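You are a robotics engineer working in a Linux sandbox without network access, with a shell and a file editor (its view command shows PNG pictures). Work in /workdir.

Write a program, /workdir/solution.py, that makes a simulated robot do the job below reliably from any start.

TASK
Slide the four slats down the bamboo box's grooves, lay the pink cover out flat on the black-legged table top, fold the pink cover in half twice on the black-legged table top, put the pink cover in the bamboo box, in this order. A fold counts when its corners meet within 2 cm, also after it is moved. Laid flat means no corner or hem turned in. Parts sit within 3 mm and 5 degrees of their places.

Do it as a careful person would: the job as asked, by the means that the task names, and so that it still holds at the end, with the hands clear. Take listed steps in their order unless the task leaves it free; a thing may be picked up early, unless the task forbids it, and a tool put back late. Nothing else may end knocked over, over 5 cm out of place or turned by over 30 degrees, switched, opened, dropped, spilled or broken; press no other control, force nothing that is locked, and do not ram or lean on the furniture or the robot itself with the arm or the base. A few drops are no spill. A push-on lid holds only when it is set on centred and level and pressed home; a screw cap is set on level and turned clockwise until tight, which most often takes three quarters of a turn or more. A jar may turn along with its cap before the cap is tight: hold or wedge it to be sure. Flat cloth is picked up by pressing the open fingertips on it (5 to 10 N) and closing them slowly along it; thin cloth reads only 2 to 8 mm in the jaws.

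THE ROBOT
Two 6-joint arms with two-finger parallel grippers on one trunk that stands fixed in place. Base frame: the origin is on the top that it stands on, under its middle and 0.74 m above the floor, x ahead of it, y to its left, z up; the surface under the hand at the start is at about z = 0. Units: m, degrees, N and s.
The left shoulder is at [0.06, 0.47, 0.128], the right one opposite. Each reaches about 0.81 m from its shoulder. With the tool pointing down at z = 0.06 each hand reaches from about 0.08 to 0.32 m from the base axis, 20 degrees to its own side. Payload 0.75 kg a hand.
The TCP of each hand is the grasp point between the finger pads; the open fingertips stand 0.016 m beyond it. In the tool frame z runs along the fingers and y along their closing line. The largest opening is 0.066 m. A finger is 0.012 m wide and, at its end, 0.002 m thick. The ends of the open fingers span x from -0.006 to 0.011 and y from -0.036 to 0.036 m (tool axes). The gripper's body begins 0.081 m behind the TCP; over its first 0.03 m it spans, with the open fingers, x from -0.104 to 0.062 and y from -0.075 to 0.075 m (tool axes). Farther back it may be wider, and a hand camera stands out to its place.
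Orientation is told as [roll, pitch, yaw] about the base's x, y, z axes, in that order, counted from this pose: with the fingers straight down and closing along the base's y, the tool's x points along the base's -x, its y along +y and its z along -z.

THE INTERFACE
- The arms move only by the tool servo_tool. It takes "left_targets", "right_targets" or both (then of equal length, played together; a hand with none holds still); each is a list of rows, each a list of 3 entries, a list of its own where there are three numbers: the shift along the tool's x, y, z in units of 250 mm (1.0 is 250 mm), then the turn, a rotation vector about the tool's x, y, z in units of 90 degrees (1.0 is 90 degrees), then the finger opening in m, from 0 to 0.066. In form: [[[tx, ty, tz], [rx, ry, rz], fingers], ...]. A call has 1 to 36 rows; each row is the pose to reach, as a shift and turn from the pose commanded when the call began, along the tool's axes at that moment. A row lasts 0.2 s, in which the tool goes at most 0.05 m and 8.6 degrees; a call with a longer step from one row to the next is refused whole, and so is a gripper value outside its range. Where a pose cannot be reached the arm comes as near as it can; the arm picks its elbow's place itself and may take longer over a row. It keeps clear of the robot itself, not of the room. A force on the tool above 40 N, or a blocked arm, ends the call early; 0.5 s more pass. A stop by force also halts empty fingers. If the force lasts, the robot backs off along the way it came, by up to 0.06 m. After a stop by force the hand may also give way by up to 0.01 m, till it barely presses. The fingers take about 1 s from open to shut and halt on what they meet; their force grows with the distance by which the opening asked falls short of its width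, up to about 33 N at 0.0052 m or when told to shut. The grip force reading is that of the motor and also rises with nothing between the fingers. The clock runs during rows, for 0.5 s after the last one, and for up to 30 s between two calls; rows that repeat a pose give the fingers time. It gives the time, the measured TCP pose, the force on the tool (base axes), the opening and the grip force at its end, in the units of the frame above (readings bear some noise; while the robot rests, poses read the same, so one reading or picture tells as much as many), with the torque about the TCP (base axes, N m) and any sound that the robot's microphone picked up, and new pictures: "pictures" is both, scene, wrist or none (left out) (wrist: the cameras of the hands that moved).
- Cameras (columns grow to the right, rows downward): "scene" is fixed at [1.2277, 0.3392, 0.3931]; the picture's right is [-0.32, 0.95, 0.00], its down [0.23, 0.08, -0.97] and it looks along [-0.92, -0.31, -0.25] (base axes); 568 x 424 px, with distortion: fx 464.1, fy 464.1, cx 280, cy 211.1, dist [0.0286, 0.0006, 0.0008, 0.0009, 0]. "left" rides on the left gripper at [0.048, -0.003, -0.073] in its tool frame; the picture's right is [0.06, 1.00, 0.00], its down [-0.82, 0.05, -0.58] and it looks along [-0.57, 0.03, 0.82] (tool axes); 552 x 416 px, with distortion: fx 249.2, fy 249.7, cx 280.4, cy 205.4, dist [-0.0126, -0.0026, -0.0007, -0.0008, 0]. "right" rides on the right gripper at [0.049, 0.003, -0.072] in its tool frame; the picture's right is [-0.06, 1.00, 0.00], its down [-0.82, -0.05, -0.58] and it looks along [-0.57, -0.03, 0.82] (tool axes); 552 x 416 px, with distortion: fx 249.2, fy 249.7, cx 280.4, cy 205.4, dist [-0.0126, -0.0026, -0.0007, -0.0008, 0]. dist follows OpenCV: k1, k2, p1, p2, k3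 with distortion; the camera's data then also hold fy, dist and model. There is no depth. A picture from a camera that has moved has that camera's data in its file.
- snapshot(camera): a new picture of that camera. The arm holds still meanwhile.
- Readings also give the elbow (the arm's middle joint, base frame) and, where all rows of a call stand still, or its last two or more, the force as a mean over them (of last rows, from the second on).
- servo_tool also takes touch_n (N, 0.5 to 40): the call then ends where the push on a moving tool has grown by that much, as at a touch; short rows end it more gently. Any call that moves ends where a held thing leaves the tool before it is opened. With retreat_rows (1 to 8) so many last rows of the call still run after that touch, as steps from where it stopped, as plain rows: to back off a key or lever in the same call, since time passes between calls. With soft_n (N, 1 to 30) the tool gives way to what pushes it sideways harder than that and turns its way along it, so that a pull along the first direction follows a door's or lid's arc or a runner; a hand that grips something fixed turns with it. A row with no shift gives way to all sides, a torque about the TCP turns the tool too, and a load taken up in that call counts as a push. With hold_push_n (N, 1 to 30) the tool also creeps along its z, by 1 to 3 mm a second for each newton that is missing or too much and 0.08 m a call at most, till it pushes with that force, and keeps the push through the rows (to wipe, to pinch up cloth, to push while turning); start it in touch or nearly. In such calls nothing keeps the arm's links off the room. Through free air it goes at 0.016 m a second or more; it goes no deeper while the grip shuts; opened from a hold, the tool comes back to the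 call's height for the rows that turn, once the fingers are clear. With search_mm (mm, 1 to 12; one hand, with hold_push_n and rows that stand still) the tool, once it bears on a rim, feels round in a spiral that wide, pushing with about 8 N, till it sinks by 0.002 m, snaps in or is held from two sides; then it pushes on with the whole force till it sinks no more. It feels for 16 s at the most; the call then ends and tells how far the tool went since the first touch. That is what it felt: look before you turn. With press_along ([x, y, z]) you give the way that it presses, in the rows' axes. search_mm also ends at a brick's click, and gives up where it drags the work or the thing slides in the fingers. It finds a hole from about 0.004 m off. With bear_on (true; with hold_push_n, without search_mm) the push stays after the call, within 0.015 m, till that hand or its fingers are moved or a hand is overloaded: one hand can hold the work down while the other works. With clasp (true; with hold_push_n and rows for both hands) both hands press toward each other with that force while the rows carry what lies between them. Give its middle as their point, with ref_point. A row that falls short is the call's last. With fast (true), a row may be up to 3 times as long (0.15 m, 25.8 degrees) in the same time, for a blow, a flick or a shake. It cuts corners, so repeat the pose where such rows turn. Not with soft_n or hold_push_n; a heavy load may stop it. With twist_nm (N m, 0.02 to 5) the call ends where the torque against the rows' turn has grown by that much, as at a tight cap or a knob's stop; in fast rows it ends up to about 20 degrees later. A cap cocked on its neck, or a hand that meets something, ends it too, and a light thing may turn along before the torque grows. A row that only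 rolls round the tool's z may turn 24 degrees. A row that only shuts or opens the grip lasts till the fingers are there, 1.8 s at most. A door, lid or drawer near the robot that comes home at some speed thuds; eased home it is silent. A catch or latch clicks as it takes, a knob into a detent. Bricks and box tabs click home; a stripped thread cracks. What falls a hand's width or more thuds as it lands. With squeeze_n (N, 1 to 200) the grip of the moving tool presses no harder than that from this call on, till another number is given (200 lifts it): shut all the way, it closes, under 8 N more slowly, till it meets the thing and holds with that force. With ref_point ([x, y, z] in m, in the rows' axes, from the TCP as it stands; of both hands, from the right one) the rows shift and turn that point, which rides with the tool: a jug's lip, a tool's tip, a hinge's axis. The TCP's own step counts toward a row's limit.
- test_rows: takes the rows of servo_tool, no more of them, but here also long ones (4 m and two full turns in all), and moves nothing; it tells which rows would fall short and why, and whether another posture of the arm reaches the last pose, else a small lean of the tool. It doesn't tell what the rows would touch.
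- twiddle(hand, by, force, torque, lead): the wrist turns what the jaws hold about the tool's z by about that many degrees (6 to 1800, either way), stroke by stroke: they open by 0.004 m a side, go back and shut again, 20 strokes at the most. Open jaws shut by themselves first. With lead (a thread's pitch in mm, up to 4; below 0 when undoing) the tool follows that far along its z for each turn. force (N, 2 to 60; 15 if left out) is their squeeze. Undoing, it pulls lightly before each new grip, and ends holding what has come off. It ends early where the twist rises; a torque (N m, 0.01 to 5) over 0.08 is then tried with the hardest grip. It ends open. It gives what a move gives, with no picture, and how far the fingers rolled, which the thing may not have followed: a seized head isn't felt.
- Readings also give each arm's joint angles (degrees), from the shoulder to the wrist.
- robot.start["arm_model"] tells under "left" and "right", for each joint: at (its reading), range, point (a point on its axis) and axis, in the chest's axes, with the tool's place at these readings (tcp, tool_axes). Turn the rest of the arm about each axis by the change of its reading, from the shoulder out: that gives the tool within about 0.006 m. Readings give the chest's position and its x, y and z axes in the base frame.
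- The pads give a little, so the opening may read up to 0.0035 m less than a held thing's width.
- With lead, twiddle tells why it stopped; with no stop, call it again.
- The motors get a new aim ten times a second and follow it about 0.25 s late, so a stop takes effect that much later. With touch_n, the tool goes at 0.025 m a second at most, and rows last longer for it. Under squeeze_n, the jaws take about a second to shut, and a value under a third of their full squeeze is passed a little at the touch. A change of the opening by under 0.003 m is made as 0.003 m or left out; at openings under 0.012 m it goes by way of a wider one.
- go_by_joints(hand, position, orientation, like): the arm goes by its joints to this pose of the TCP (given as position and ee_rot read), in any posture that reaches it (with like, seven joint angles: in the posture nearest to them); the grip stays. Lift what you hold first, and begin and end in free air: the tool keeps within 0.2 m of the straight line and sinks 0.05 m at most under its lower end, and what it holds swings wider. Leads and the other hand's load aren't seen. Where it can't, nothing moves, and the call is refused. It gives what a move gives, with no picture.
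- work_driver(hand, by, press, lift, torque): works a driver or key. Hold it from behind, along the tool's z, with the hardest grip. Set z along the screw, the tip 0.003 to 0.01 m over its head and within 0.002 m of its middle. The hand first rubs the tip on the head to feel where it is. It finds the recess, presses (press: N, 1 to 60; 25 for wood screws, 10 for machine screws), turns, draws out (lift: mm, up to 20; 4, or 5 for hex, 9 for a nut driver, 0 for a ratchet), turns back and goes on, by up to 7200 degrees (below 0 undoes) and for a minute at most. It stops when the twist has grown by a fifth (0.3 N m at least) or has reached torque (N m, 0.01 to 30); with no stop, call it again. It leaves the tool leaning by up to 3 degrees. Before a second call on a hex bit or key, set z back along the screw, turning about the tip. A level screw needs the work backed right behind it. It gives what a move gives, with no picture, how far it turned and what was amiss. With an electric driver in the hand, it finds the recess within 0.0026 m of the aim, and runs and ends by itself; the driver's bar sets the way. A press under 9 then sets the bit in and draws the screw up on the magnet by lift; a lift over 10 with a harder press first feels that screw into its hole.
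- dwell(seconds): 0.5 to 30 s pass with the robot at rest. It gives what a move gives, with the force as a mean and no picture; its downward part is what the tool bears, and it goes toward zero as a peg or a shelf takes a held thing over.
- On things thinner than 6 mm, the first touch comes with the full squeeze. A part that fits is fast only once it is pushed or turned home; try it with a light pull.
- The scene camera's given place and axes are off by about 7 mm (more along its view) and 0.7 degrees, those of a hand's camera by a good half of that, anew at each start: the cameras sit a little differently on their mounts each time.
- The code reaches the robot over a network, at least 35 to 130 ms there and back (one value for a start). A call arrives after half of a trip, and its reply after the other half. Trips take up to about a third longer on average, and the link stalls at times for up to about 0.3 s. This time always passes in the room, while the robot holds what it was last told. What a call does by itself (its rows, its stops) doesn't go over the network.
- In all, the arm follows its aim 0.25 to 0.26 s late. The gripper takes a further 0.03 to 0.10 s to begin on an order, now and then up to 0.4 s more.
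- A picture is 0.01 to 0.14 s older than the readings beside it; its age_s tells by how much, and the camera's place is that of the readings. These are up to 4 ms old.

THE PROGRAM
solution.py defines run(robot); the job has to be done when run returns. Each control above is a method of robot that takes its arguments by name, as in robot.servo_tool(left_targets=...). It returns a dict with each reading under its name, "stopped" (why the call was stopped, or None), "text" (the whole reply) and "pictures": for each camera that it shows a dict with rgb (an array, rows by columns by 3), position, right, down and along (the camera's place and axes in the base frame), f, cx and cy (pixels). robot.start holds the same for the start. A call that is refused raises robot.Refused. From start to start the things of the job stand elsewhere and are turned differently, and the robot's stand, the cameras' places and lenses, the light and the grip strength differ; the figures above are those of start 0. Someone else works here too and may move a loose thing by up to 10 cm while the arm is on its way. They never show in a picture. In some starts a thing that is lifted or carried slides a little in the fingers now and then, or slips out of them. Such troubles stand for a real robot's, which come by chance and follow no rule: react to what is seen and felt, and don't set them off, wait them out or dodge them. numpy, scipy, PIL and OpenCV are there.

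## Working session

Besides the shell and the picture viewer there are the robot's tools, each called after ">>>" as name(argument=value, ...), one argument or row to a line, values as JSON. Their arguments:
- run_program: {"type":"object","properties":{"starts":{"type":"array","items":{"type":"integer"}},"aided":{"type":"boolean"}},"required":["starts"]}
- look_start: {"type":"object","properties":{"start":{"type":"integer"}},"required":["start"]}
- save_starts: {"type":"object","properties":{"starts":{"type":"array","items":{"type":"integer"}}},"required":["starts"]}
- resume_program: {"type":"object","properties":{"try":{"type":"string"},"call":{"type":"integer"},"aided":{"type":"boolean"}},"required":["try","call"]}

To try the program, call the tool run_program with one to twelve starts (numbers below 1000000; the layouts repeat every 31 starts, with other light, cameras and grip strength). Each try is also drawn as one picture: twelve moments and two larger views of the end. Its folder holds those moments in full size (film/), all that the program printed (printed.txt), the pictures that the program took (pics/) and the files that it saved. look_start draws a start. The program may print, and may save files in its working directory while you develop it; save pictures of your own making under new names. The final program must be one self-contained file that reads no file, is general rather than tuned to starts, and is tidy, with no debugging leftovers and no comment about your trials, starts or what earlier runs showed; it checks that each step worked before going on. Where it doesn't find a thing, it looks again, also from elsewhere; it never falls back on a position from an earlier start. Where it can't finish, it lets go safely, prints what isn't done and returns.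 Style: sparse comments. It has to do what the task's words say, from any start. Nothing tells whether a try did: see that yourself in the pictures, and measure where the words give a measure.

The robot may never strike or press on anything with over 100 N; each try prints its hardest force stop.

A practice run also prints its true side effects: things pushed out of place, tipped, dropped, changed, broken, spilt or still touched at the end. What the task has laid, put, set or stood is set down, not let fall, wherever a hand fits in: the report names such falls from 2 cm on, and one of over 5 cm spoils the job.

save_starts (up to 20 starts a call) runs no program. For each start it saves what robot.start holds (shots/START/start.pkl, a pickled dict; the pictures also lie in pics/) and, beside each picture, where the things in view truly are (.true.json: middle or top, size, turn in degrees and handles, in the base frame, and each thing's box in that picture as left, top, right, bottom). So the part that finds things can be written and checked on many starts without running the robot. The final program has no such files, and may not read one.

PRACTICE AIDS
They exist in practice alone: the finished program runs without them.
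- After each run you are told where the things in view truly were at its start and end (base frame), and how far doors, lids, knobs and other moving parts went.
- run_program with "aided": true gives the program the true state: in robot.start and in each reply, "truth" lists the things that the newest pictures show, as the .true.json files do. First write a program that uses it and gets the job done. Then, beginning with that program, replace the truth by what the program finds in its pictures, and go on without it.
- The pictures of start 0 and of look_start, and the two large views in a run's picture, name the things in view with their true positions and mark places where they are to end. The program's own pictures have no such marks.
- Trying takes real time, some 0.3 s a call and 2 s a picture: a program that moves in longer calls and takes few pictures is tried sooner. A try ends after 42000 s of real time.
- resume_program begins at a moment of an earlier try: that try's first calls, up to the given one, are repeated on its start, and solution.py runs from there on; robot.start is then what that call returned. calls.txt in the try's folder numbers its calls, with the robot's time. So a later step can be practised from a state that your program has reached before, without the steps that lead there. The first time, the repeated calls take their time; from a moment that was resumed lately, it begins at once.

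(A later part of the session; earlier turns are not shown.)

>>> run_program(
  starts=[9,10,11,12,13,14,15,16,17,18,19,20],
  aided=true,
)

```text
start 9: the program ran to its end; ended at 626 s after 334 calls; force stops 0; side effects: none; picture: runs/048_start9/film.png
truly, at the start (base frame, m): side slat middle [0.268, 0.339, 0.034], turned 24.0 degrees; side slat middle [0.289, 0.293, 0.034], turned 24.0 degrees; side slat middle [0.309, 0.248, 0.034], turned 24.0 degrees; side slat middle [0.33, 0.202, 0.034], turned 24.0 degrees; pink cover middle [0.355, -0.059, 0.021], its own corners [[0.281, 0.054, 0.04], [0.318, -0.106, 0.003], [0.369, -0.193, 0.003], [0.449, 0.079, 0.01]], 32% lying open; bamboo box top [0.305, -0.4, 0.009], turned 0.0 degrees; bamboo box middle [0.305, -0.4, 0.031], turned -90.0 degrees; slat insert middle [0.299, 0.271, 0.012], turned -66.0 degrees; yellow t-shirt middle [0.594, -0.5, 0.035], its own corners (two of the hem, then the upper outer ends) [[0.513, -0.495, 0.002], [0.589, -0.477, 0.001], [0.61, -0.598, 0.001], [0.533, -0.427, 0.003]], the middle of its top edge [0.686, -0.552, 0.002], 17% lying open
truly, at the end (base frame, m): side slat middle [0.309, -0.274, 0.035], turned -1.0 degrees; side slat middle [0.432, -0.4, 0.035], turned -91.0 degrees; side slat middle [0.182, -0.397, 0.035], turned -91.0 degrees; side slat middle [0.306, -0.524, 0.035], turned 179.0 degrees; pink cover middle [0.305, -0.393, 0.022], its own corners [[0.221, -0.481, 0.014], [0.22, -0.491, 0.031], [0.217, -0.486, 0.018], [0.207, -0.468, 0.02]], 26% lying open; black-legged table top top [0.29, -0.05, 0.0], turned -90.0 degrees; bamboo box top [0.307, -0.399, 0.009], turned -1.0 degrees; slat insert middle [0.294, 0.303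, 0.012], turned -66.0 degrees; bamboo box middle [0.307, -0.399, 0.031], turned -91.0 degrees; yellow t-shirt middle [0.594, -0.5, 0.035], its own corners (two of the hem, then the upper outer ends) [[0.513, -0.495, 0.002], [0.589, -0.477, 0.001], [0.61, -0.598, 0.001], [0.533, -0.427, 0.003]], the middle of its top edge [0.686, -0.552, 0.002], 17% lying open

start 10: the program ran to its end; ended at 570 s after 297 calls; force stops 0; side effects: none; picture: runs/048_start10/film.png
truly, at the start (base frame, m): side slat middle [0.313, 0.337, 0.034], turned 11.0 degrees; side slat middle [0.322, 0.288, 0.034], turned 11.0 degrees; side slat middle [0.331, 0.239, 0.034], turned 11.0 degrees; side slat middle [0.34, 0.19, 0.034], turned 11.0 degrees; pink cover middle [0.355, -0.059, 0.021], its own corners [[0.281, 0.054, 0.04], [0.318, -0.106, 0.003], [0.369, -0.193, 0.003], [0.449, 0.079, 0.01]], 32% lying open; bamboo box top [0.305, -0.4, 0.009], turned 0.0 degrees; slat insert middle [0.327, 0.263, 0.012], turned -79.0 degrees; bamboo box middle [0.305, -0.4, 0.031], turned -90.0 degrees; yellow t-shirt middle [0.594, -0.5, 0.035], its own corners (two of the hem, then the upper outer ends) [[0.513, -0.495, 0.002], [0.589, -0.477, 0.001], [0.61, -0.598, 0.001], [0.533, -0.427, 0.003]], the middle of its top edge [0.686, -0.552, 0.002], 17% lying open
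truly, at the end (base frame, m): side slat middle [0.306, -0.27, 0.035], turned 180.0 degrees; side slat middle [0.18, -0.393, 0.035], turned -90.0 degrees; side slat middle [0.43, -0.395, 0.035], turned -90.0 degrees; side slat middle [0.304, -0.519, 0.035], turned 179.0 degrees; pink cover middle [0.307, -0.392, 0.022], its own corners [[0.225, -0.481, 0.013], [0.23, -0.486, 0.032], [0.215, -0.483, 0.022], [0.216, -0.48, 0.017]], 26% lying open; black-legged table top top [0.29, -0.05, 0.0], turned -90.0 degrees; bamboo box top [0.305, -0.395, 0.009], turned 0.0 degrees; bamboo box middle [0.305, -0.395, 0.031], turned -90.0 degrees; slat insert middle [0.326, 0.295, 0.012], turned -80.0 degrees; yellow t-shirt middle [0.594, -0.5, 0.035], its own corners (two of the hem, then the upper outer ends) [[0.513, -0.495, 0.002], [0.589, -0.477, 0.001], [0.61, -0.598, 0.001], [0.533, -0.427, 0.003]], the middle of its top edge [0.686, -0.552, 0.002], 17% lying open

start 11: the program ran to its end; ended at 636 s after 340 calls; force stops 0; side effects: none; picture: runs/048_start11/film.png
truly, at the start (base frame, m): side slat middle [0.304, 0.341, 0.034], turned -3.0 degrees; side slat middle [0.302, 0.291, 0.034], turned -3.0 degrees; side slat middle [0.299, 0.241, 0.034], turned -3.0 degrees; side slat middle [0.296, 0.191, 0.034], turned -3.0 degrees; pink cover middle [0.355, -0.059, 0.021], its own corners [[0.281, 0.054, 0.04], [0.318, -0.106, 0.003], [0.369, -0.193, 0.003], [0.449, 0.079, 0.01]], 32% lying open; bamboo box top [0.305, -0.4, 0.009], turned 0.0 degrees; bamboo box middle [0.305, -0.4, 0.031], turned -90.0 degrees; yellow t-shirt middle [0.594, -0.5, 0.035], its own corners (two of the hem, then the upper outer ends) [[0.513, -0.495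, 0.002], [0.589, -0.477, 0.001], [0.61, -0.598, 0.001], [0.533, -0.427, 0.003]], the middle of its top edge [0.686, -0.552, 0.002], 17% lying open; slat insert middle [0.3, 0.266, 0.012], turned -93.0 degrees
truly, at the end (base frame, m): side slat middle [0.305, -0.28, 0.035], turned 180.0 degrees; side slat middle [0.18, -0.403, 0.035], turned -90.0 degrees; side slat middle [0.43, -0.405, 0.035], turned -90.0 degrees; side slat middle [0.304, -0.53, 0.035], turned 180.0 degrees; pink cover middle [0.31, -0.402, 0.021], its own corners [[0.221, -0.489, 0.014], [0.233, -0.494, 0.032], [0.215, -0.491, 0.022], [0.212, -0.485, 0.019]], 26% lying open; black-legged table top top [0.29, -0.05, 0.0], turned -90.0 degrees; bamboo box top [0.305, -0.404, 0.009], turned 0.0 degrees; bamboo box middle [0.305, -0.404, 0.031], turned -90.0 degrees; slat insert middle [0.301, 0.278, 0.012], turned -93.0 degrees; yellow t-shirt middle [0.594, -0.5, 0.035], its own corners (two of the hem, then the upper outer ends) [[0.513, -0.495, 0.002], [0.589, -0.477, 0.001], [0.61, -0.598, 0.001], [0.533, -0.427, 0.003]], the middle of its top edge [0.686, -0.552, 0.002], 17% lying open

start 12: the program ran to its end; ended at 563 s after 320 calls; force stops 0; side effects: none; picture: runs/048_start12/film.png
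truly, at the start (base frame, m): side slat middle [0.354, 0.337, 0.034], turned 8.0 degrees; side slat middle [0.361, 0.288, 0.034], turned 8.0 degrees; side slat middle [0.368, 0.238, 0.034], turned 8.0 degrees; side slat middle [0.375, 0.189, 0.034], turned 8.0 degrees; pink cover middle [0.355, -0.059, 0.021], its own corners [[0.281, 0.054, 0.04], [0.318, -0.106, 0.003], [0.369, -0.193, 0.003], [0.449, 0.079, 0.01]], 32% lying open; bamboo box top [0.305, -0.4, 0.009], turned 0.0 degrees; slat insert middle [0.364, 0.263, 0.012], turned -82.0 degrees; bamboo box middle [0.305, -0.4, 0.031], turned -90.0 degrees; yellow t-shirt middle [0.594, -0.5, 0.035], its own corners (two of the hem, then the upper outer ends) [[0.513, -0.495, 0.002], [0.589, -0.477, 0.001], [0.61, -0.598, 0.001], [0.533, -0.427, 0.003]], the middle of its top edge [0.686, -0.552, 0.002], 17% lying open
truly, at the end (base frame, m): side slat middle [0.303, -0.276, 0.035], turned -180.0 degrees; side slat middle [0.179, -0.401, 0.035], turned -90.0 degrees; side slat middle [0.43, -0.399, 0.035], turned -90.0 degrees; side slat middle [0.305, -0.526, 0.035], turned -180.0 degrees; pink cover middle [0.306, -0.4, 0.022], its own corners [[0.224, -0.492, 0.014], [0.227, -0.49, 0.033], [0.212, -0.49, 0.024], [0.213, -0.488, 0.019]], 26% lying open; black-legged table top top [0.29, -0.05, 0.0], turned -90.0 degrees; bamboo box top [0.304, -0.4, 0.009], turned 0.0 degrees; bamboo box middle [0.304, -0.4, 0.031], turned -90.0 degrees; slat insert middle [0.364, 0.291, 0.012], turned -82.0 degrees; yellow t-shirt middle [0.594, -0.5, 0.035], its own corners (two of the hem, then the upper outer ends) [[0.513, -0.495, 0.002], [0.589, -0.477, 0.001], [0.61, -0.598, 0.001], [0.533, -0.427, 0.003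]], the middle of its top edge [0.686, -0.552, 0.002], 17% lying open

start 13: the program ran to its end; ended at 581 s after 303 calls; force stops 0; side effects: none; picture: runs/048_start13/film.png
truly, at the start (base frame, m): side slat middle [0.368, 0.353, 0.034], turned -1.0 degrees; side slat middle [0.367, 0.303, 0.034], turned -1.0 degrees; side slat middle [0.367, 0.253, 0.034], turned -1.0 degrees; side slat middle [0.366, 0.203, 0.034], turned -1.0 degrees; pink cover middle [0.355, -0.059, 0.021], its own corners [[0.281, 0.054, 0.04], [0.318, -0.106, 0.003], [0.369, -0.193, 0.003], [0.449, 0.079, 0.01]], 32% lying open; bamboo box top [0.305, -0.4, 0.009], turned 0.0 degrees; slat insert middle [0.367, 0.278, 0.012], turned -91.0 degrees; bamboo box middle [0.305, -0.4, 0.031], turned -90.0 degrees; yellow t-shirt middle [0.594, -0.5, 0.035], its own corners (two of the hem, then the upper outer ends) [[0.513, -0.495, 0.002], [0.589, -0.477, 0.001], [0.61, -0.598, 0.001], [0.533, -0.427, 0.003]], the middle of its top edge [0.686, -0.552, 0.002], 17% lying open
truly, at the end (base frame, m): side slat middle [0.304, -0.276, 0.035], turned -179.0 degrees; side slat middle [0.431, -0.399, 0.035], turned -89.0 degrees; side slat middle [0.181, -0.403, 0.035], turned -89.0 degrees; side slat middle [0.308, -0.525, 0.035], turned -179.0 degrees; pink cover middle [0.311, -0.403, 0.023], its own corners [[0.221, -0.491, 0.014], [0.223, -0.482, 0.032], [0.219, -0.49, 0.024], [0.207, -0.481, 0.017]], 26% lying open; black-legged table top top [0.29, -0.05, 0.0], turned -90.0 degrees; bamboo box top [0.307, -0.4, 0.009], turned 1.0 degrees; bamboo box middle [0.307, -0.4, 0.031], turned -89.0 degrees; slat insert middle [0.367, 0.28, 0.012], turned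 -90.0 degrees; yellow t-shirt middle [0.594, -0.5, 0.035], its own corners (two of the hem, then the upper outer ends) [[0.513, -0.495, 0.002], [0.589, -0.477, 0.001], [0.61, -0.598, 0.001], [0.533, -0.427, 0.003]], the middle of its top edge [0.686, -0.552, 0.002], 17% lying open

start 14: the program ran to its end; ended at 546 s after 294 calls; force stops 0; side effects: none; picture: runs/048_start14/film.png
truly, at the start (base frame, m): side slat middle [0.272, 0.335, 0.034], turned 15.0 degrees; side slat middle [0.285, 0.287, 0.034], turned 15.0 degrees; side slat middle [0.297, 0.239, 0.034], turned 15.0 degrees; side slat middle [0.31, 0.19, 0.034], turned 15.0 degrees; pink cover middle [0.355, -0.059, 0.021], its own corners [[0.281, 0.054, 0.04], [0.318, -0.106, 0.003], [0.369, -0.193, 0.003], [0.449, 0.079, 0.01]], 32% lying open; black-legged table top top [0.29, -0.05, 0.0], turned -90.0 degrees; bamboo box top [0.305, -0.4, 0.009], turned 0.0 degrees; slat insert middle [0.291, 0.263, 0.012], turned -75.0 degrees; bamboo box middle [0.305, -0.4, 0.031], turned -90.0 degrees; yellow t-shirt middle [0.594, -0.5, 0.035], its own corners (two of the hem, then the upper outer ends) [[0.513, -0.495, 0.002], [0.589, -0.477, 0.001], [0.61, -0.598, 0.001], [0.533, -0.427, 0.003]], the middle of its top edge [0.686, -0.552, 0.002], 17% lying open
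truly, at the end (base frame, m): side slat middle [0.314, -0.272, 0.035], turned 178.0 degrees; side slat middle [0.434, -0.401, 0.035], turned -92.0 degrees; side slat middle [0.184, -0.393, 0.035], turned -92.0 degrees; side slat middle [0.305, -0.522, 0.035], turned 178.0 degrees; pink cover middle [0.309, -0.397, 0.021], its own corners [[0.224, -0.489, 0.014], [0.218, -0.481, 0.034], [0.213, -0.481, 0.02], [0.211, -0.479, 0.012]], 26% lying open; black-legged table top top [0.29, -0.05, 0.0], turned -90.0 degrees; bamboo box top [0.309, -0.397, 0.009], turned -2.0 degrees; slat insert middle [0.29, 0.296, 0.012], turned -76.0 degrees; bamboo box middle [0.309, -0.397, 0.031], turned -92.0 degrees; yellow t-shirt middle [0.594, -0.5, 0.035], its own corners (two of the hem, then the upper outer ends) [[0.513, -0.495, 0.002], [0.589, -0.477, 0.001], [0.61, -0.598, 0.001], [0.533, -0.427, 0.003]], the middle of its top edge [0.686, -0.552, 0.002], 17% lying open

start 15: the program ran to its end; ended at 638 s after 326 calls; force stops 0; side effects: none; picture: runs/048_start15/film.png
truly, at the start (base frame, m): side slat middle [0.342, 0.339, 0.034], turned -29.0 degrees; side slat middle [0.318, 0.295, 0.034], turned -29.0 degrees; side slat middle [0.294, 0.251, 0.034], turned -29.0 degrees; side slat middle [0.27, 0.207, 0.034], turned -29.0 degrees; pink cover middle [0.355, -0.059, 0.021], its own corners [[0.281, 0.054, 0.04], [0.318, -0.106, 0.003], [0.369, -0.193, 0.003], [0.449, 0.079, 0.01]], 32% lying open; black-legged table top top [0.29, -0.05, 0.0], turned -90.0 degrees; bamboo box top [0.305, -0.4, 0.009], turned 0.0 degrees; bamboo box middle [0.305, -0.4, 0.031], turned -90.0 degrees; yellow t-shirt middle [0.594, -0.5, 0.035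], its own corners (two of the hem, then the upper outer ends) [[0.513, -0.495, 0.002], [0.589, -0.477, 0.001], [0.61, -0.598, 0.001], [0.533, -0.427, 0.003]], the middle of its top edge [0.686, -0.552, 0.002], 17% lying open; slat insert middle [0.306, 0.273, 0.012], turned -119.0 degrees
truly, at the end (base frame, m): side slat middle [0.309, -0.284, 0.035], turned 179.0 degrees; side slat middle [0.181, -0.405, 0.035], turned -91.0 degrees; side slat middle [0.431, -0.412, 0.035], turned -92.0 degrees; side slat middle [0.302, -0.533, 0.035], turned 179.0 degrees; pink cover middle [0.312, -0.404, 0.023], its own corners [[0.224, -0.49, 0.014], [0.229, -0.494, 0.035], [0.214, -0.49, 0.023], [0.215, -0.484, 0.018]], 25% lying open; black-legged table top top [0.29, -0.05, 0.0], turned -90.0 degrees; bamboo box top [0.306, -0.408, 0.009], turned -1.0 degrees; slat insert middle [0.312, 0.301, 0.012], turned -119.0 degrees; bamboo box middle [0.306, -0.408, 0.031], turned -91.0 degrees; yellow t-shirt middle [0.594, -0.5, 0.035], its own corners (two of the hem, then the upper outer ends) [[0.513, -0.495, 0.002], [0.589, -0.477, 0.001], [0.61, -0.598, 0.001], [0.533, -0.427, 0.003]], the middle of its top edge [0.686, -0.552, 0.002], 17% lying open

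start 16: the program ran to its end; ended at 572 s after 305 calls; force stops 0; side effects: none; picture: runs/048_start16/film.png
truly, at the start (base frame, m): side slat middle [0.27, 0.353, 0.034], turned 3.0 degrees; side slat middle [0.273, 0.303, 0.034], turned 3.0 degrees; side slat middle [0.276, 0.253, 0.034], turned 3.0 degrees; side slat middle [0.278, 0.203, 0.034], turned 3.0 degrees; pink cover middle [0.355, -0.059, 0.021], its own corners [[0.281, 0.054, 0.04], [0.318, -0.106, 0.003], [0.369, -0.193, 0.003], [0.449, 0.079, 0.01]], 32% lying open; bamboo box top [0.305, -0.4, 0.009], turned 0.0 degrees; bamboo box middle [0.305, -0.4, 0.031], turned -90.0 degrees; slat insert middle [0.274, 0.278, 0.012], turned -87.0 degrees; yellow t-shirt middle [0.594, -0.5, 0.035], its own corners (two of the hem, then the upper outer ends) [[0.513, -0.495, 0.002], [0.589, -0.477, 0.001], [0.61, -0.598, 0.001], [0.533, -0.427, 0.003]], the middle of its top edge [0.686, -0.552, 0.002], 17% lying open
truly, at the end (base frame, m): side slat middle [0.308, -0.277, 0.035], turned 180.0 degrees; side slat middle [0.182, -0.401, 0.035], turned -90.0 degrees; side slat middle [0.432, -0.403, 0.035], turned -90.0 degrees; side slat middle [0.306, -0.527, 0.035], turned 180.0 degrees; pink cover middle [0.313, -0.398, 0.023], its own corners [[0.223, -0.476, 0.012], [0.223, -0.487, 0.032], [0.215, -0.485, 0.019], [0.212, -0.471, 0.019]], 26% lying open; black-legged table top top [0.29, -0.05, 0.0], turned -90.0 degrees; bamboo box top [0.307, -0.402, 0.009], turned 0.0 degrees; bamboo box middle [0.307, -0.402, 0.031], turned -90.0 degrees; slat insert middle [0.274, 0.279, 0.012], turned -87.0 degrees; yellow t-shirt middle [0.594, -0.5, 0.035], its own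 corners (two of the hem, then the upper outer ends) [[0.513, -0.495, 0.002], [0.589, -0.477, 0.001], [0.61, -0.598, 0.001], [0.533, -0.427, 0.003]], the middle of its top edge [0.686, -0.552, 0.002], 17% lying open

start 17: the program ran to its end; ended at 636 s after 338 calls; force stops 0; side effects: none; picture: runs/048_start17/film.png
truly, at the start (base frame, m): side slat middle [0.383, 0.348, 0.034], turned -5.0 degrees; side slat middle [0.379, 0.299, 0.034], turned -5.0 degrees; side slat middle [0.374, 0.249, 0.034], turned -5.0 degrees; side slat middle [0.37, 0.199, 0.034], turned -5.0 degrees; pink cover middle [0.355, -0.059, 0.021], its own corners [[0.281, 0.054, 0.04], [0.318, -0.106, 0.003], [0.369, -0.193, 0.003], [0.449, 0.079, 0.01]], 32% lying open; black-legged table top top [0.29, -0.05, 0.0], turned -90.0 degrees; slat insert middle [0.376, 0.274, 0.012], turned -95.0 degrees; bamboo box middle [0.305, -0.4, 0.031], turned -90.0 degrees; yellow t-shirt middle [0.594, -0.5, 0.035], its own corners (two of the hem, then the upper outer ends) [[0.513, -0.495, 0.002], [0.589, -0.477, 0.001], [0.61, -0.598, 0.001], [0.533, -0.427, 0.003]], the middle of its top edge [0.686, -0.552, 0.002], 17% lying open
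truly, at the end (base frame, m): side slat middle [0.306, -0.283, 0.035], turned -180.0 degrees; side slat middle [0.181, -0.407, 0.035], turned -90.0 degrees; side slat middle [0.431, -0.407, 0.035], turned -90.0 degrees; side slat middle [0.306, -0.532, 0.035], turned -180.0 degrees; pink cover middle [0.314, -0.409, 0.021], its own corners [[0.21, -0.483, 0.018], [0.212, -0.494, 0.026], [0.221, -0.495, 0.032], [0.224, -0.49, 0.012]], 26% lying open; black-legged table top top [0.29, -0.05, 0.0], turned -90.0 degrees; bamboo box top [0.306, -0.407, 0.009], turned 0.0 degrees; bamboo box middle [0.306, -0.407, 0.031], turned -90.0 degrees; slat insert middle [0.376, 0.274, 0.012], turned -95.0 degrees; yellow t-shirt middle [0.594, -0.5, 0.035], its own corners (two of the hem, then the upper outer ends) [[0.513, -0.495, 0.002], [0.589, -0.477, 0.001], [0.61, -0.598, 0.001], [0.533, -0.427, 0.003]], the middle of its top edge [0.686, -0.552, 0.002], 17% lying open

start 18: the program ran to its end; ended at 654 s after 337 calls; force stops 0; side effects: none; picture: runs/048_start18/film.png
truly, at the start (base frame, m): side slat middle [0.298, 0.335, 0.034], turned 4.0 degrees; side slat middle [0.301, 0.285, 0.034], turned 4.0 degrees; side slat middle [0.304, 0.235, 0.034], turned 4.0 degrees; side slat middle [0.308, 0.185, 0.034], turned 4.0 degrees; pink cover middle [0.355, -0.059, 0.021], its own corners [[0.281, 0.054, 0.04], [0.318, -0.106, 0.003], [0.369, -0.193, 0.003], [0.449, 0.079, 0.01]], 32% lying open; bamboo box top [0.305, -0.4, 0.009], turned 0.0 degrees; bamboo box middle [0.305, -0.4, 0.031], turned -90.0 degrees; yellow t-shirt middle [0.594, -0.5, 0.035], its own corners (two of the hem, then the upper outer ends) [[0.513, -0.495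, 0.002], [0.589, -0.477, 0.001], [0.61, -0.598, 0.001], [0.533, -0.427, 0.003]], the middle of its top edge [0.686, -0.552, 0.002], 17% lying open; slat insert middle [0.303, 0.26, 0.012], turned -86.0 degrees
truly, at the end (base frame, m): side slat middle [0.301, -0.276, 0.035], turned -180.0 degrees; side slat middle [0.177, -0.402, 0.035], turned -90.0 degrees; side slat middle [0.427, -0.401, 0.035], turned -90.0 degrees; side slat middle [0.302, -0.526, 0.035], turned -180.0 degrees; pink cover middle [0.305, -0.398, 0.022], its own corners [[0.216, -0.482, 0.014], [0.221, -0.489, 0.034], [0.21, -0.485, 0.022], [0.209, -0.478, 0.018]], 26% lying open; black-legged table top top [0.29, -0.05, 0.0], turned -90.0 degrees; bamboo box top [0.302, -0.401, 0.009], turned 0.0 degrees; bamboo box middle [0.302, -0.401, 0.031], turned -90.0 degrees; slat insert middle [0.302, 0.28, 0.012], turned -87.0 degrees; yellow t-shirt middle [0.594, -0.5, 0.035], its own corners (two of the hem, then the upper outer ends) [[0.513, -0.495, 0.002], [0.589, -0.477, 0.001], [0.61, -0.598, 0.001], [0.533, -0.427, 0.003]], the middle of its top edge [0.686, -0.552, 0.002], 17% lying open

start 19: the program ran to its end; ended at 600 s after 314 calls; force stops 0; side effects: none; picture: runs/048_start19/film.png
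truly, at the start (base frame, m): side slat middle [0.295, 0.35, 0.034], turned -8.0 degrees; side slat middle [0.288, 0.301, 0.034], turned -8.0 degrees; side slat middle [0.281, 0.251, 0.034], turned -8.0 degrees; side slat middle [0.274, 0.202, 0.034], turned -8.0 degrees; pink cover middle [0.355, -0.059, 0.021], its own corners [[0.281, 0.054, 0.04], [0.318, -0.106, 0.003], [0.369, -0.193, 0.003], [0.449, 0.079, 0.01]], 32% lying open; bamboo box top [0.305, -0.4, 0.009], turned 0.0 degrees; slat insert middle [0.285, 0.276, 0.012], turned -98.0 degrees; bamboo box middle [0.305, -0.4, 0.031], turned -90.0 degrees; yellow t-shirt middle [0.594, -0.5, 0.035], its own corners (two of the hem, then the upper outer ends) [[0.513, -0.495, 0.002], [0.589, -0.477, 0.001], [0.61, -0.598, 0.001], [0.533, -0.427, 0.003]], the middle of its top edge [0.686, -0.552, 0.002], 17% lying open
truly, at the end (base frame, m): side slat middle [0.3, -0.277, 0.035], turned -179.0 degrees; side slat middle [0.428, -0.399, 0.035], turned -89.0 degrees; side slat middle [0.178, -0.403, 0.035], turned -89.0 degrees; side slat middle [0.305, -0.527, 0.035], turned -179.0 degrees; pink cover middle [0.308, -0.394, 0.023], its own corners [[0.216, -0.478, 0.017], [0.211, -0.483, 0.025], [0.223, -0.493, 0.031], [0.226, -0.473, 0.012]], 25% lying open; black-legged table top top [0.29, -0.05, 0.0], turned -90.0 degrees; bamboo box top [0.303, -0.401, 0.009], turned 1.0 degrees; slat insert middle [0.286, 0.291, 0.012], turned -98.0 degrees; bamboo box middle [0.303, -0.401, 0.031], turned -89.0 degrees; yellow t-shirt middle [0.594, -0.5, 0.035], its own corners (two of the hem, then the upper outer ends) [[0.513, -0.495, 0.002], [0.589, -0.477, 0.001], [0.61, -0.598, 0.001], [0.533, -0.427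, 0.003]], the middle of its top edge [0.686, -0.552, 0.002], 17% lying open

start 20: the program ran to its end; ended at 563 s after 298 calls; force stops 0; side effects: none; picture: runs/048_start20/film.png
truly, at the start (base frame, m): side slat middle [0.305, 0.356, 0.034], turned 5.0 degrees; side slat middle [0.31, 0.307, 0.034], turned 5.0 degrees; side slat middle [0.314, 0.257, 0.034], turned 5.0 degrees; side slat middle [0.319, 0.207, 0.034], turned 5.0 degrees; pink cover middle [0.355, -0.059, 0.021], its own corners [[0.281, 0.054, 0.04], [0.318, -0.106, 0.003], [0.369, -0.193, 0.003], [0.449, 0.079, 0.01]], 32% lying open; bamboo box top [0.305, -0.4, 0.009], turned 0.0 degrees; bamboo box middle [0.305, -0.4, 0.031], turned -90.0 degrees; yellow t-shirt middle [0.594, -0.5, 0.035], its own corners (two of the hem, then the upper outer ends) [[0.513, -0.495, 0.002], [0.589, -0.477, 0.001], [0.61, -0.598, 0.001], [0.533, -0.427, 0.003]], the middle of its top edge [0.686, -0.552, 0.002], 17% lying open; slat insert middle [0.312, 0.282, 0.012], turned -85.0 degrees
truly, at the end (base frame, m): side slat middle [0.304, -0.279, 0.035], turned 180.0 degrees; side slat middle [0.178, -0.402, 0.035], turned -90.0 degrees; side slat middle [0.427, -0.404, 0.035], turned -90.0 degrees; side slat middle [0.301, -0.529, 0.035], turned 180.0 degrees; pink cover middle [0.307, -0.403, 0.021], its own corners [[0.209, -0.488, 0.017], [0.211, -0.492, 0.023], [0.219, -0.494, 0.032], [0.225, -0.492, 0.013]], 25% lying open; black-legged table top top [0.29, -0.05, 0.0], turned -90.0 degrees; bamboo box top [0.303, -0.403, 0.009], turned 0.0 degrees; bamboo box middle [0.303, -0.403, 0.031], turned -90.0 degrees; slat insert middle [0.312, 0.283, 0.012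], turned -84.0 degrees; yellow t-shirt middle [0.594, -0.5, 0.035], its own corners (two of the hem, then the upper outer ends) [[0.513, -0.495, 0.002], [0.589, -0.477, 0.001], [0.61, -0.598, 0.001], [0.533, -0.427, 0.003]], the middle of its top edge [0.686, -0.552, 0.002], 17% lying open
```

```bash
cd /workdir; cp -r src old/src_ctx8a; python3 dev/fs.py 048 | sed 's/^048_//'; for s in 9 10 11 12 13 14 15 16 17 18 19 20; do echo -n "$s: "; grep -h "held thing left\|^SLIPPED\|^search\|leant\|blocked" runs/048_start$s/dbg.txt | grep -v '^  move' | cut -c1-60 | tr '\n' '|'; echo; done
```

```text
9 p4.0/6.2 F1.0@130,130 p5.2/3.2 | 1: L10,14 R-4,19 | t: n-13,11 f-18,-2 p9.4/8.8 | 2: -12,10 -8,-10 -5,-13 z19 [24] p8.7 | e: -14,13 -4,-5 -1,-10 z17 [26]
10 p3.9/4.3 F0.98@133,143 p5.6/3.0 | 1: L5,9 R0,8 | t: n-6,5 f-8,2 p7.9/6.4 | 2: -7,4 -14,4 0,1 z16 [15] p8.8 | e: -9,1 -10,-2 5,-5 z19 [15]
11 p5.3/4.2 F0.99@122,127 p4.6/4.2 | 1: L6,11 R-3,10 | t: n-9,6 f-10,-1 p9.8/10.9 | 2: -9,5 -8,-2 9,-2 z18 [19] p9.1 | e: -9,4 -6,-2 12,-5 z18 [23]
12 p4.2/3.4 F1.0@130,137 p3.8/3.6 | 1: L6,12 R-5,14 | t: n-10,7 f-14,-3 p9.1/7.8 | 2: -10,6 -14,1 -5,3 z22 [14] p8.7 | e: -11,4 -12,2 3,2 z19 [15]
13 p4.3/4.9 F1.0@140,145 p4.3/3.7 | 1: L4,14 R-11,16 | t: n-14,5 f-17,-9 p7.8/7.1 | 2: -14,5 -3,-2 -1,10 z18 [15] p9.0 | e: -14,10 -2,1 2,9 z18 [17]
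14 p3.9/4.5 F0.99@130,139 p4.2/3.6 | 1: L6,9 R-8,14 | t: n-8,6 f-14,-7 p8.4/7.5 | 2: -8,5 -11,-1 -6,1 z23 [11] p9.6 | e: -13,10 -11,8 -6,8 z20 [16]
15 p3.6/4.6 F0.99@127,128 p3.9/4.9 | 1: L5,13 R-2,11 | t: n-10,6 f-11,-1 p8.8/8.5 | 2: -9,5 -15,-1 -1,-2 z22 [15] p8.7 | e: -9,6 -10,0 5,-4 z21 [17]
16 p2.6/5.2 F1.0@114,133 p5.5/3.6 | 1: L7,10 R-7,13 | t: n-10,8 f-12,-3 p10.9/7.3 | 2: -9,6 -9,-8 -3,-7 z22 [14] p8.6 | e: -11,5 -8,-9 0,-11 z20 [19]
17 p4.0/5.5 F0.99@129,131 p3.0/5.1 F1.0@146,134 p4.0/6.8 | 1: L7,8 R-5,12 | t: n-8,7 f-11,-5 p11.4/7.6 | 2: -8,3 -8,-7 2,-9 z23 [16] p8.9 | e: -14,7 -12,-4 -3,-5 z20 [16]
18 p4.2/4.2 F0.89@164,162 p4.2/4.2 F0.99@135,128 p4.6/3.8 F1.0@144,149 p4.9/7.3 | 1: L5,7 R-2,15 | t: n-7,6 f-14,-1 p11.2/8.0 | 2: -7,6 -5,-3 9,-3 z23 [18] p9.1 | e: -7,4 -6,-3 5,-7 z20 [16]
19 p4.2/4.8 F0.97@137,142 p3.2/4.2 F1.0@148,152 p4.2/7.9 | 1: L3,5 R3,10 | t: n-4,3 f-9,4 p11.4/7.7 | 2: -4,1 -11,-2 -1,-9 z22 [12] p8.7 | e: -10,-5 -15,-10 -3,-20 z19 [20]
20 p4.2/4.2 F0.88@168,127 p3.2/4.0 F0.99@143,140 p4.2/5.4 | 1: L3,8 R-5,10 | t: n-7,4 f-8,-3 p8.6/8.6 | 2: -6,0 -10,-5 1,-4 z20 [11] p9.0 | e: -16,4 -14,0 -6,-2 z19 [16]
9:   STOP ['stopped in row 1 (left hand): the held thing left t|SLIPPED [0.0, 0.066]|search box 0.51 1053 0.51 1052 [-0.9, 0.9, 0.1]|
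10: 
11: 
12: 
13: search box 0.5 966 0.5 966 [-0.1, 0.0, 0.9]|search box 0.51 1065 0.52 1065 [0.1, 0.5, 1.4]|
14: 
15: search box 0.55 796 0.55 796 [-0.7, -0.1, 0.2]|search box 0.52 1006 0.53 1009 [-0.9, -1.2, 0.3]|
16: search box 0.54 1040 0.54 1040 [0.1, 0.8, 0.6]|
17: 
18: search box 0.53 1016 0.53 1016 [-0.0, 0.7, 0.8]|
19: 
20: search box 0.53 984 0.53 984 [-0.9, -0.4, -0.1]|search box 0.54 1077 0.47 1096 [1.1, -7.6, 0.8]|
```

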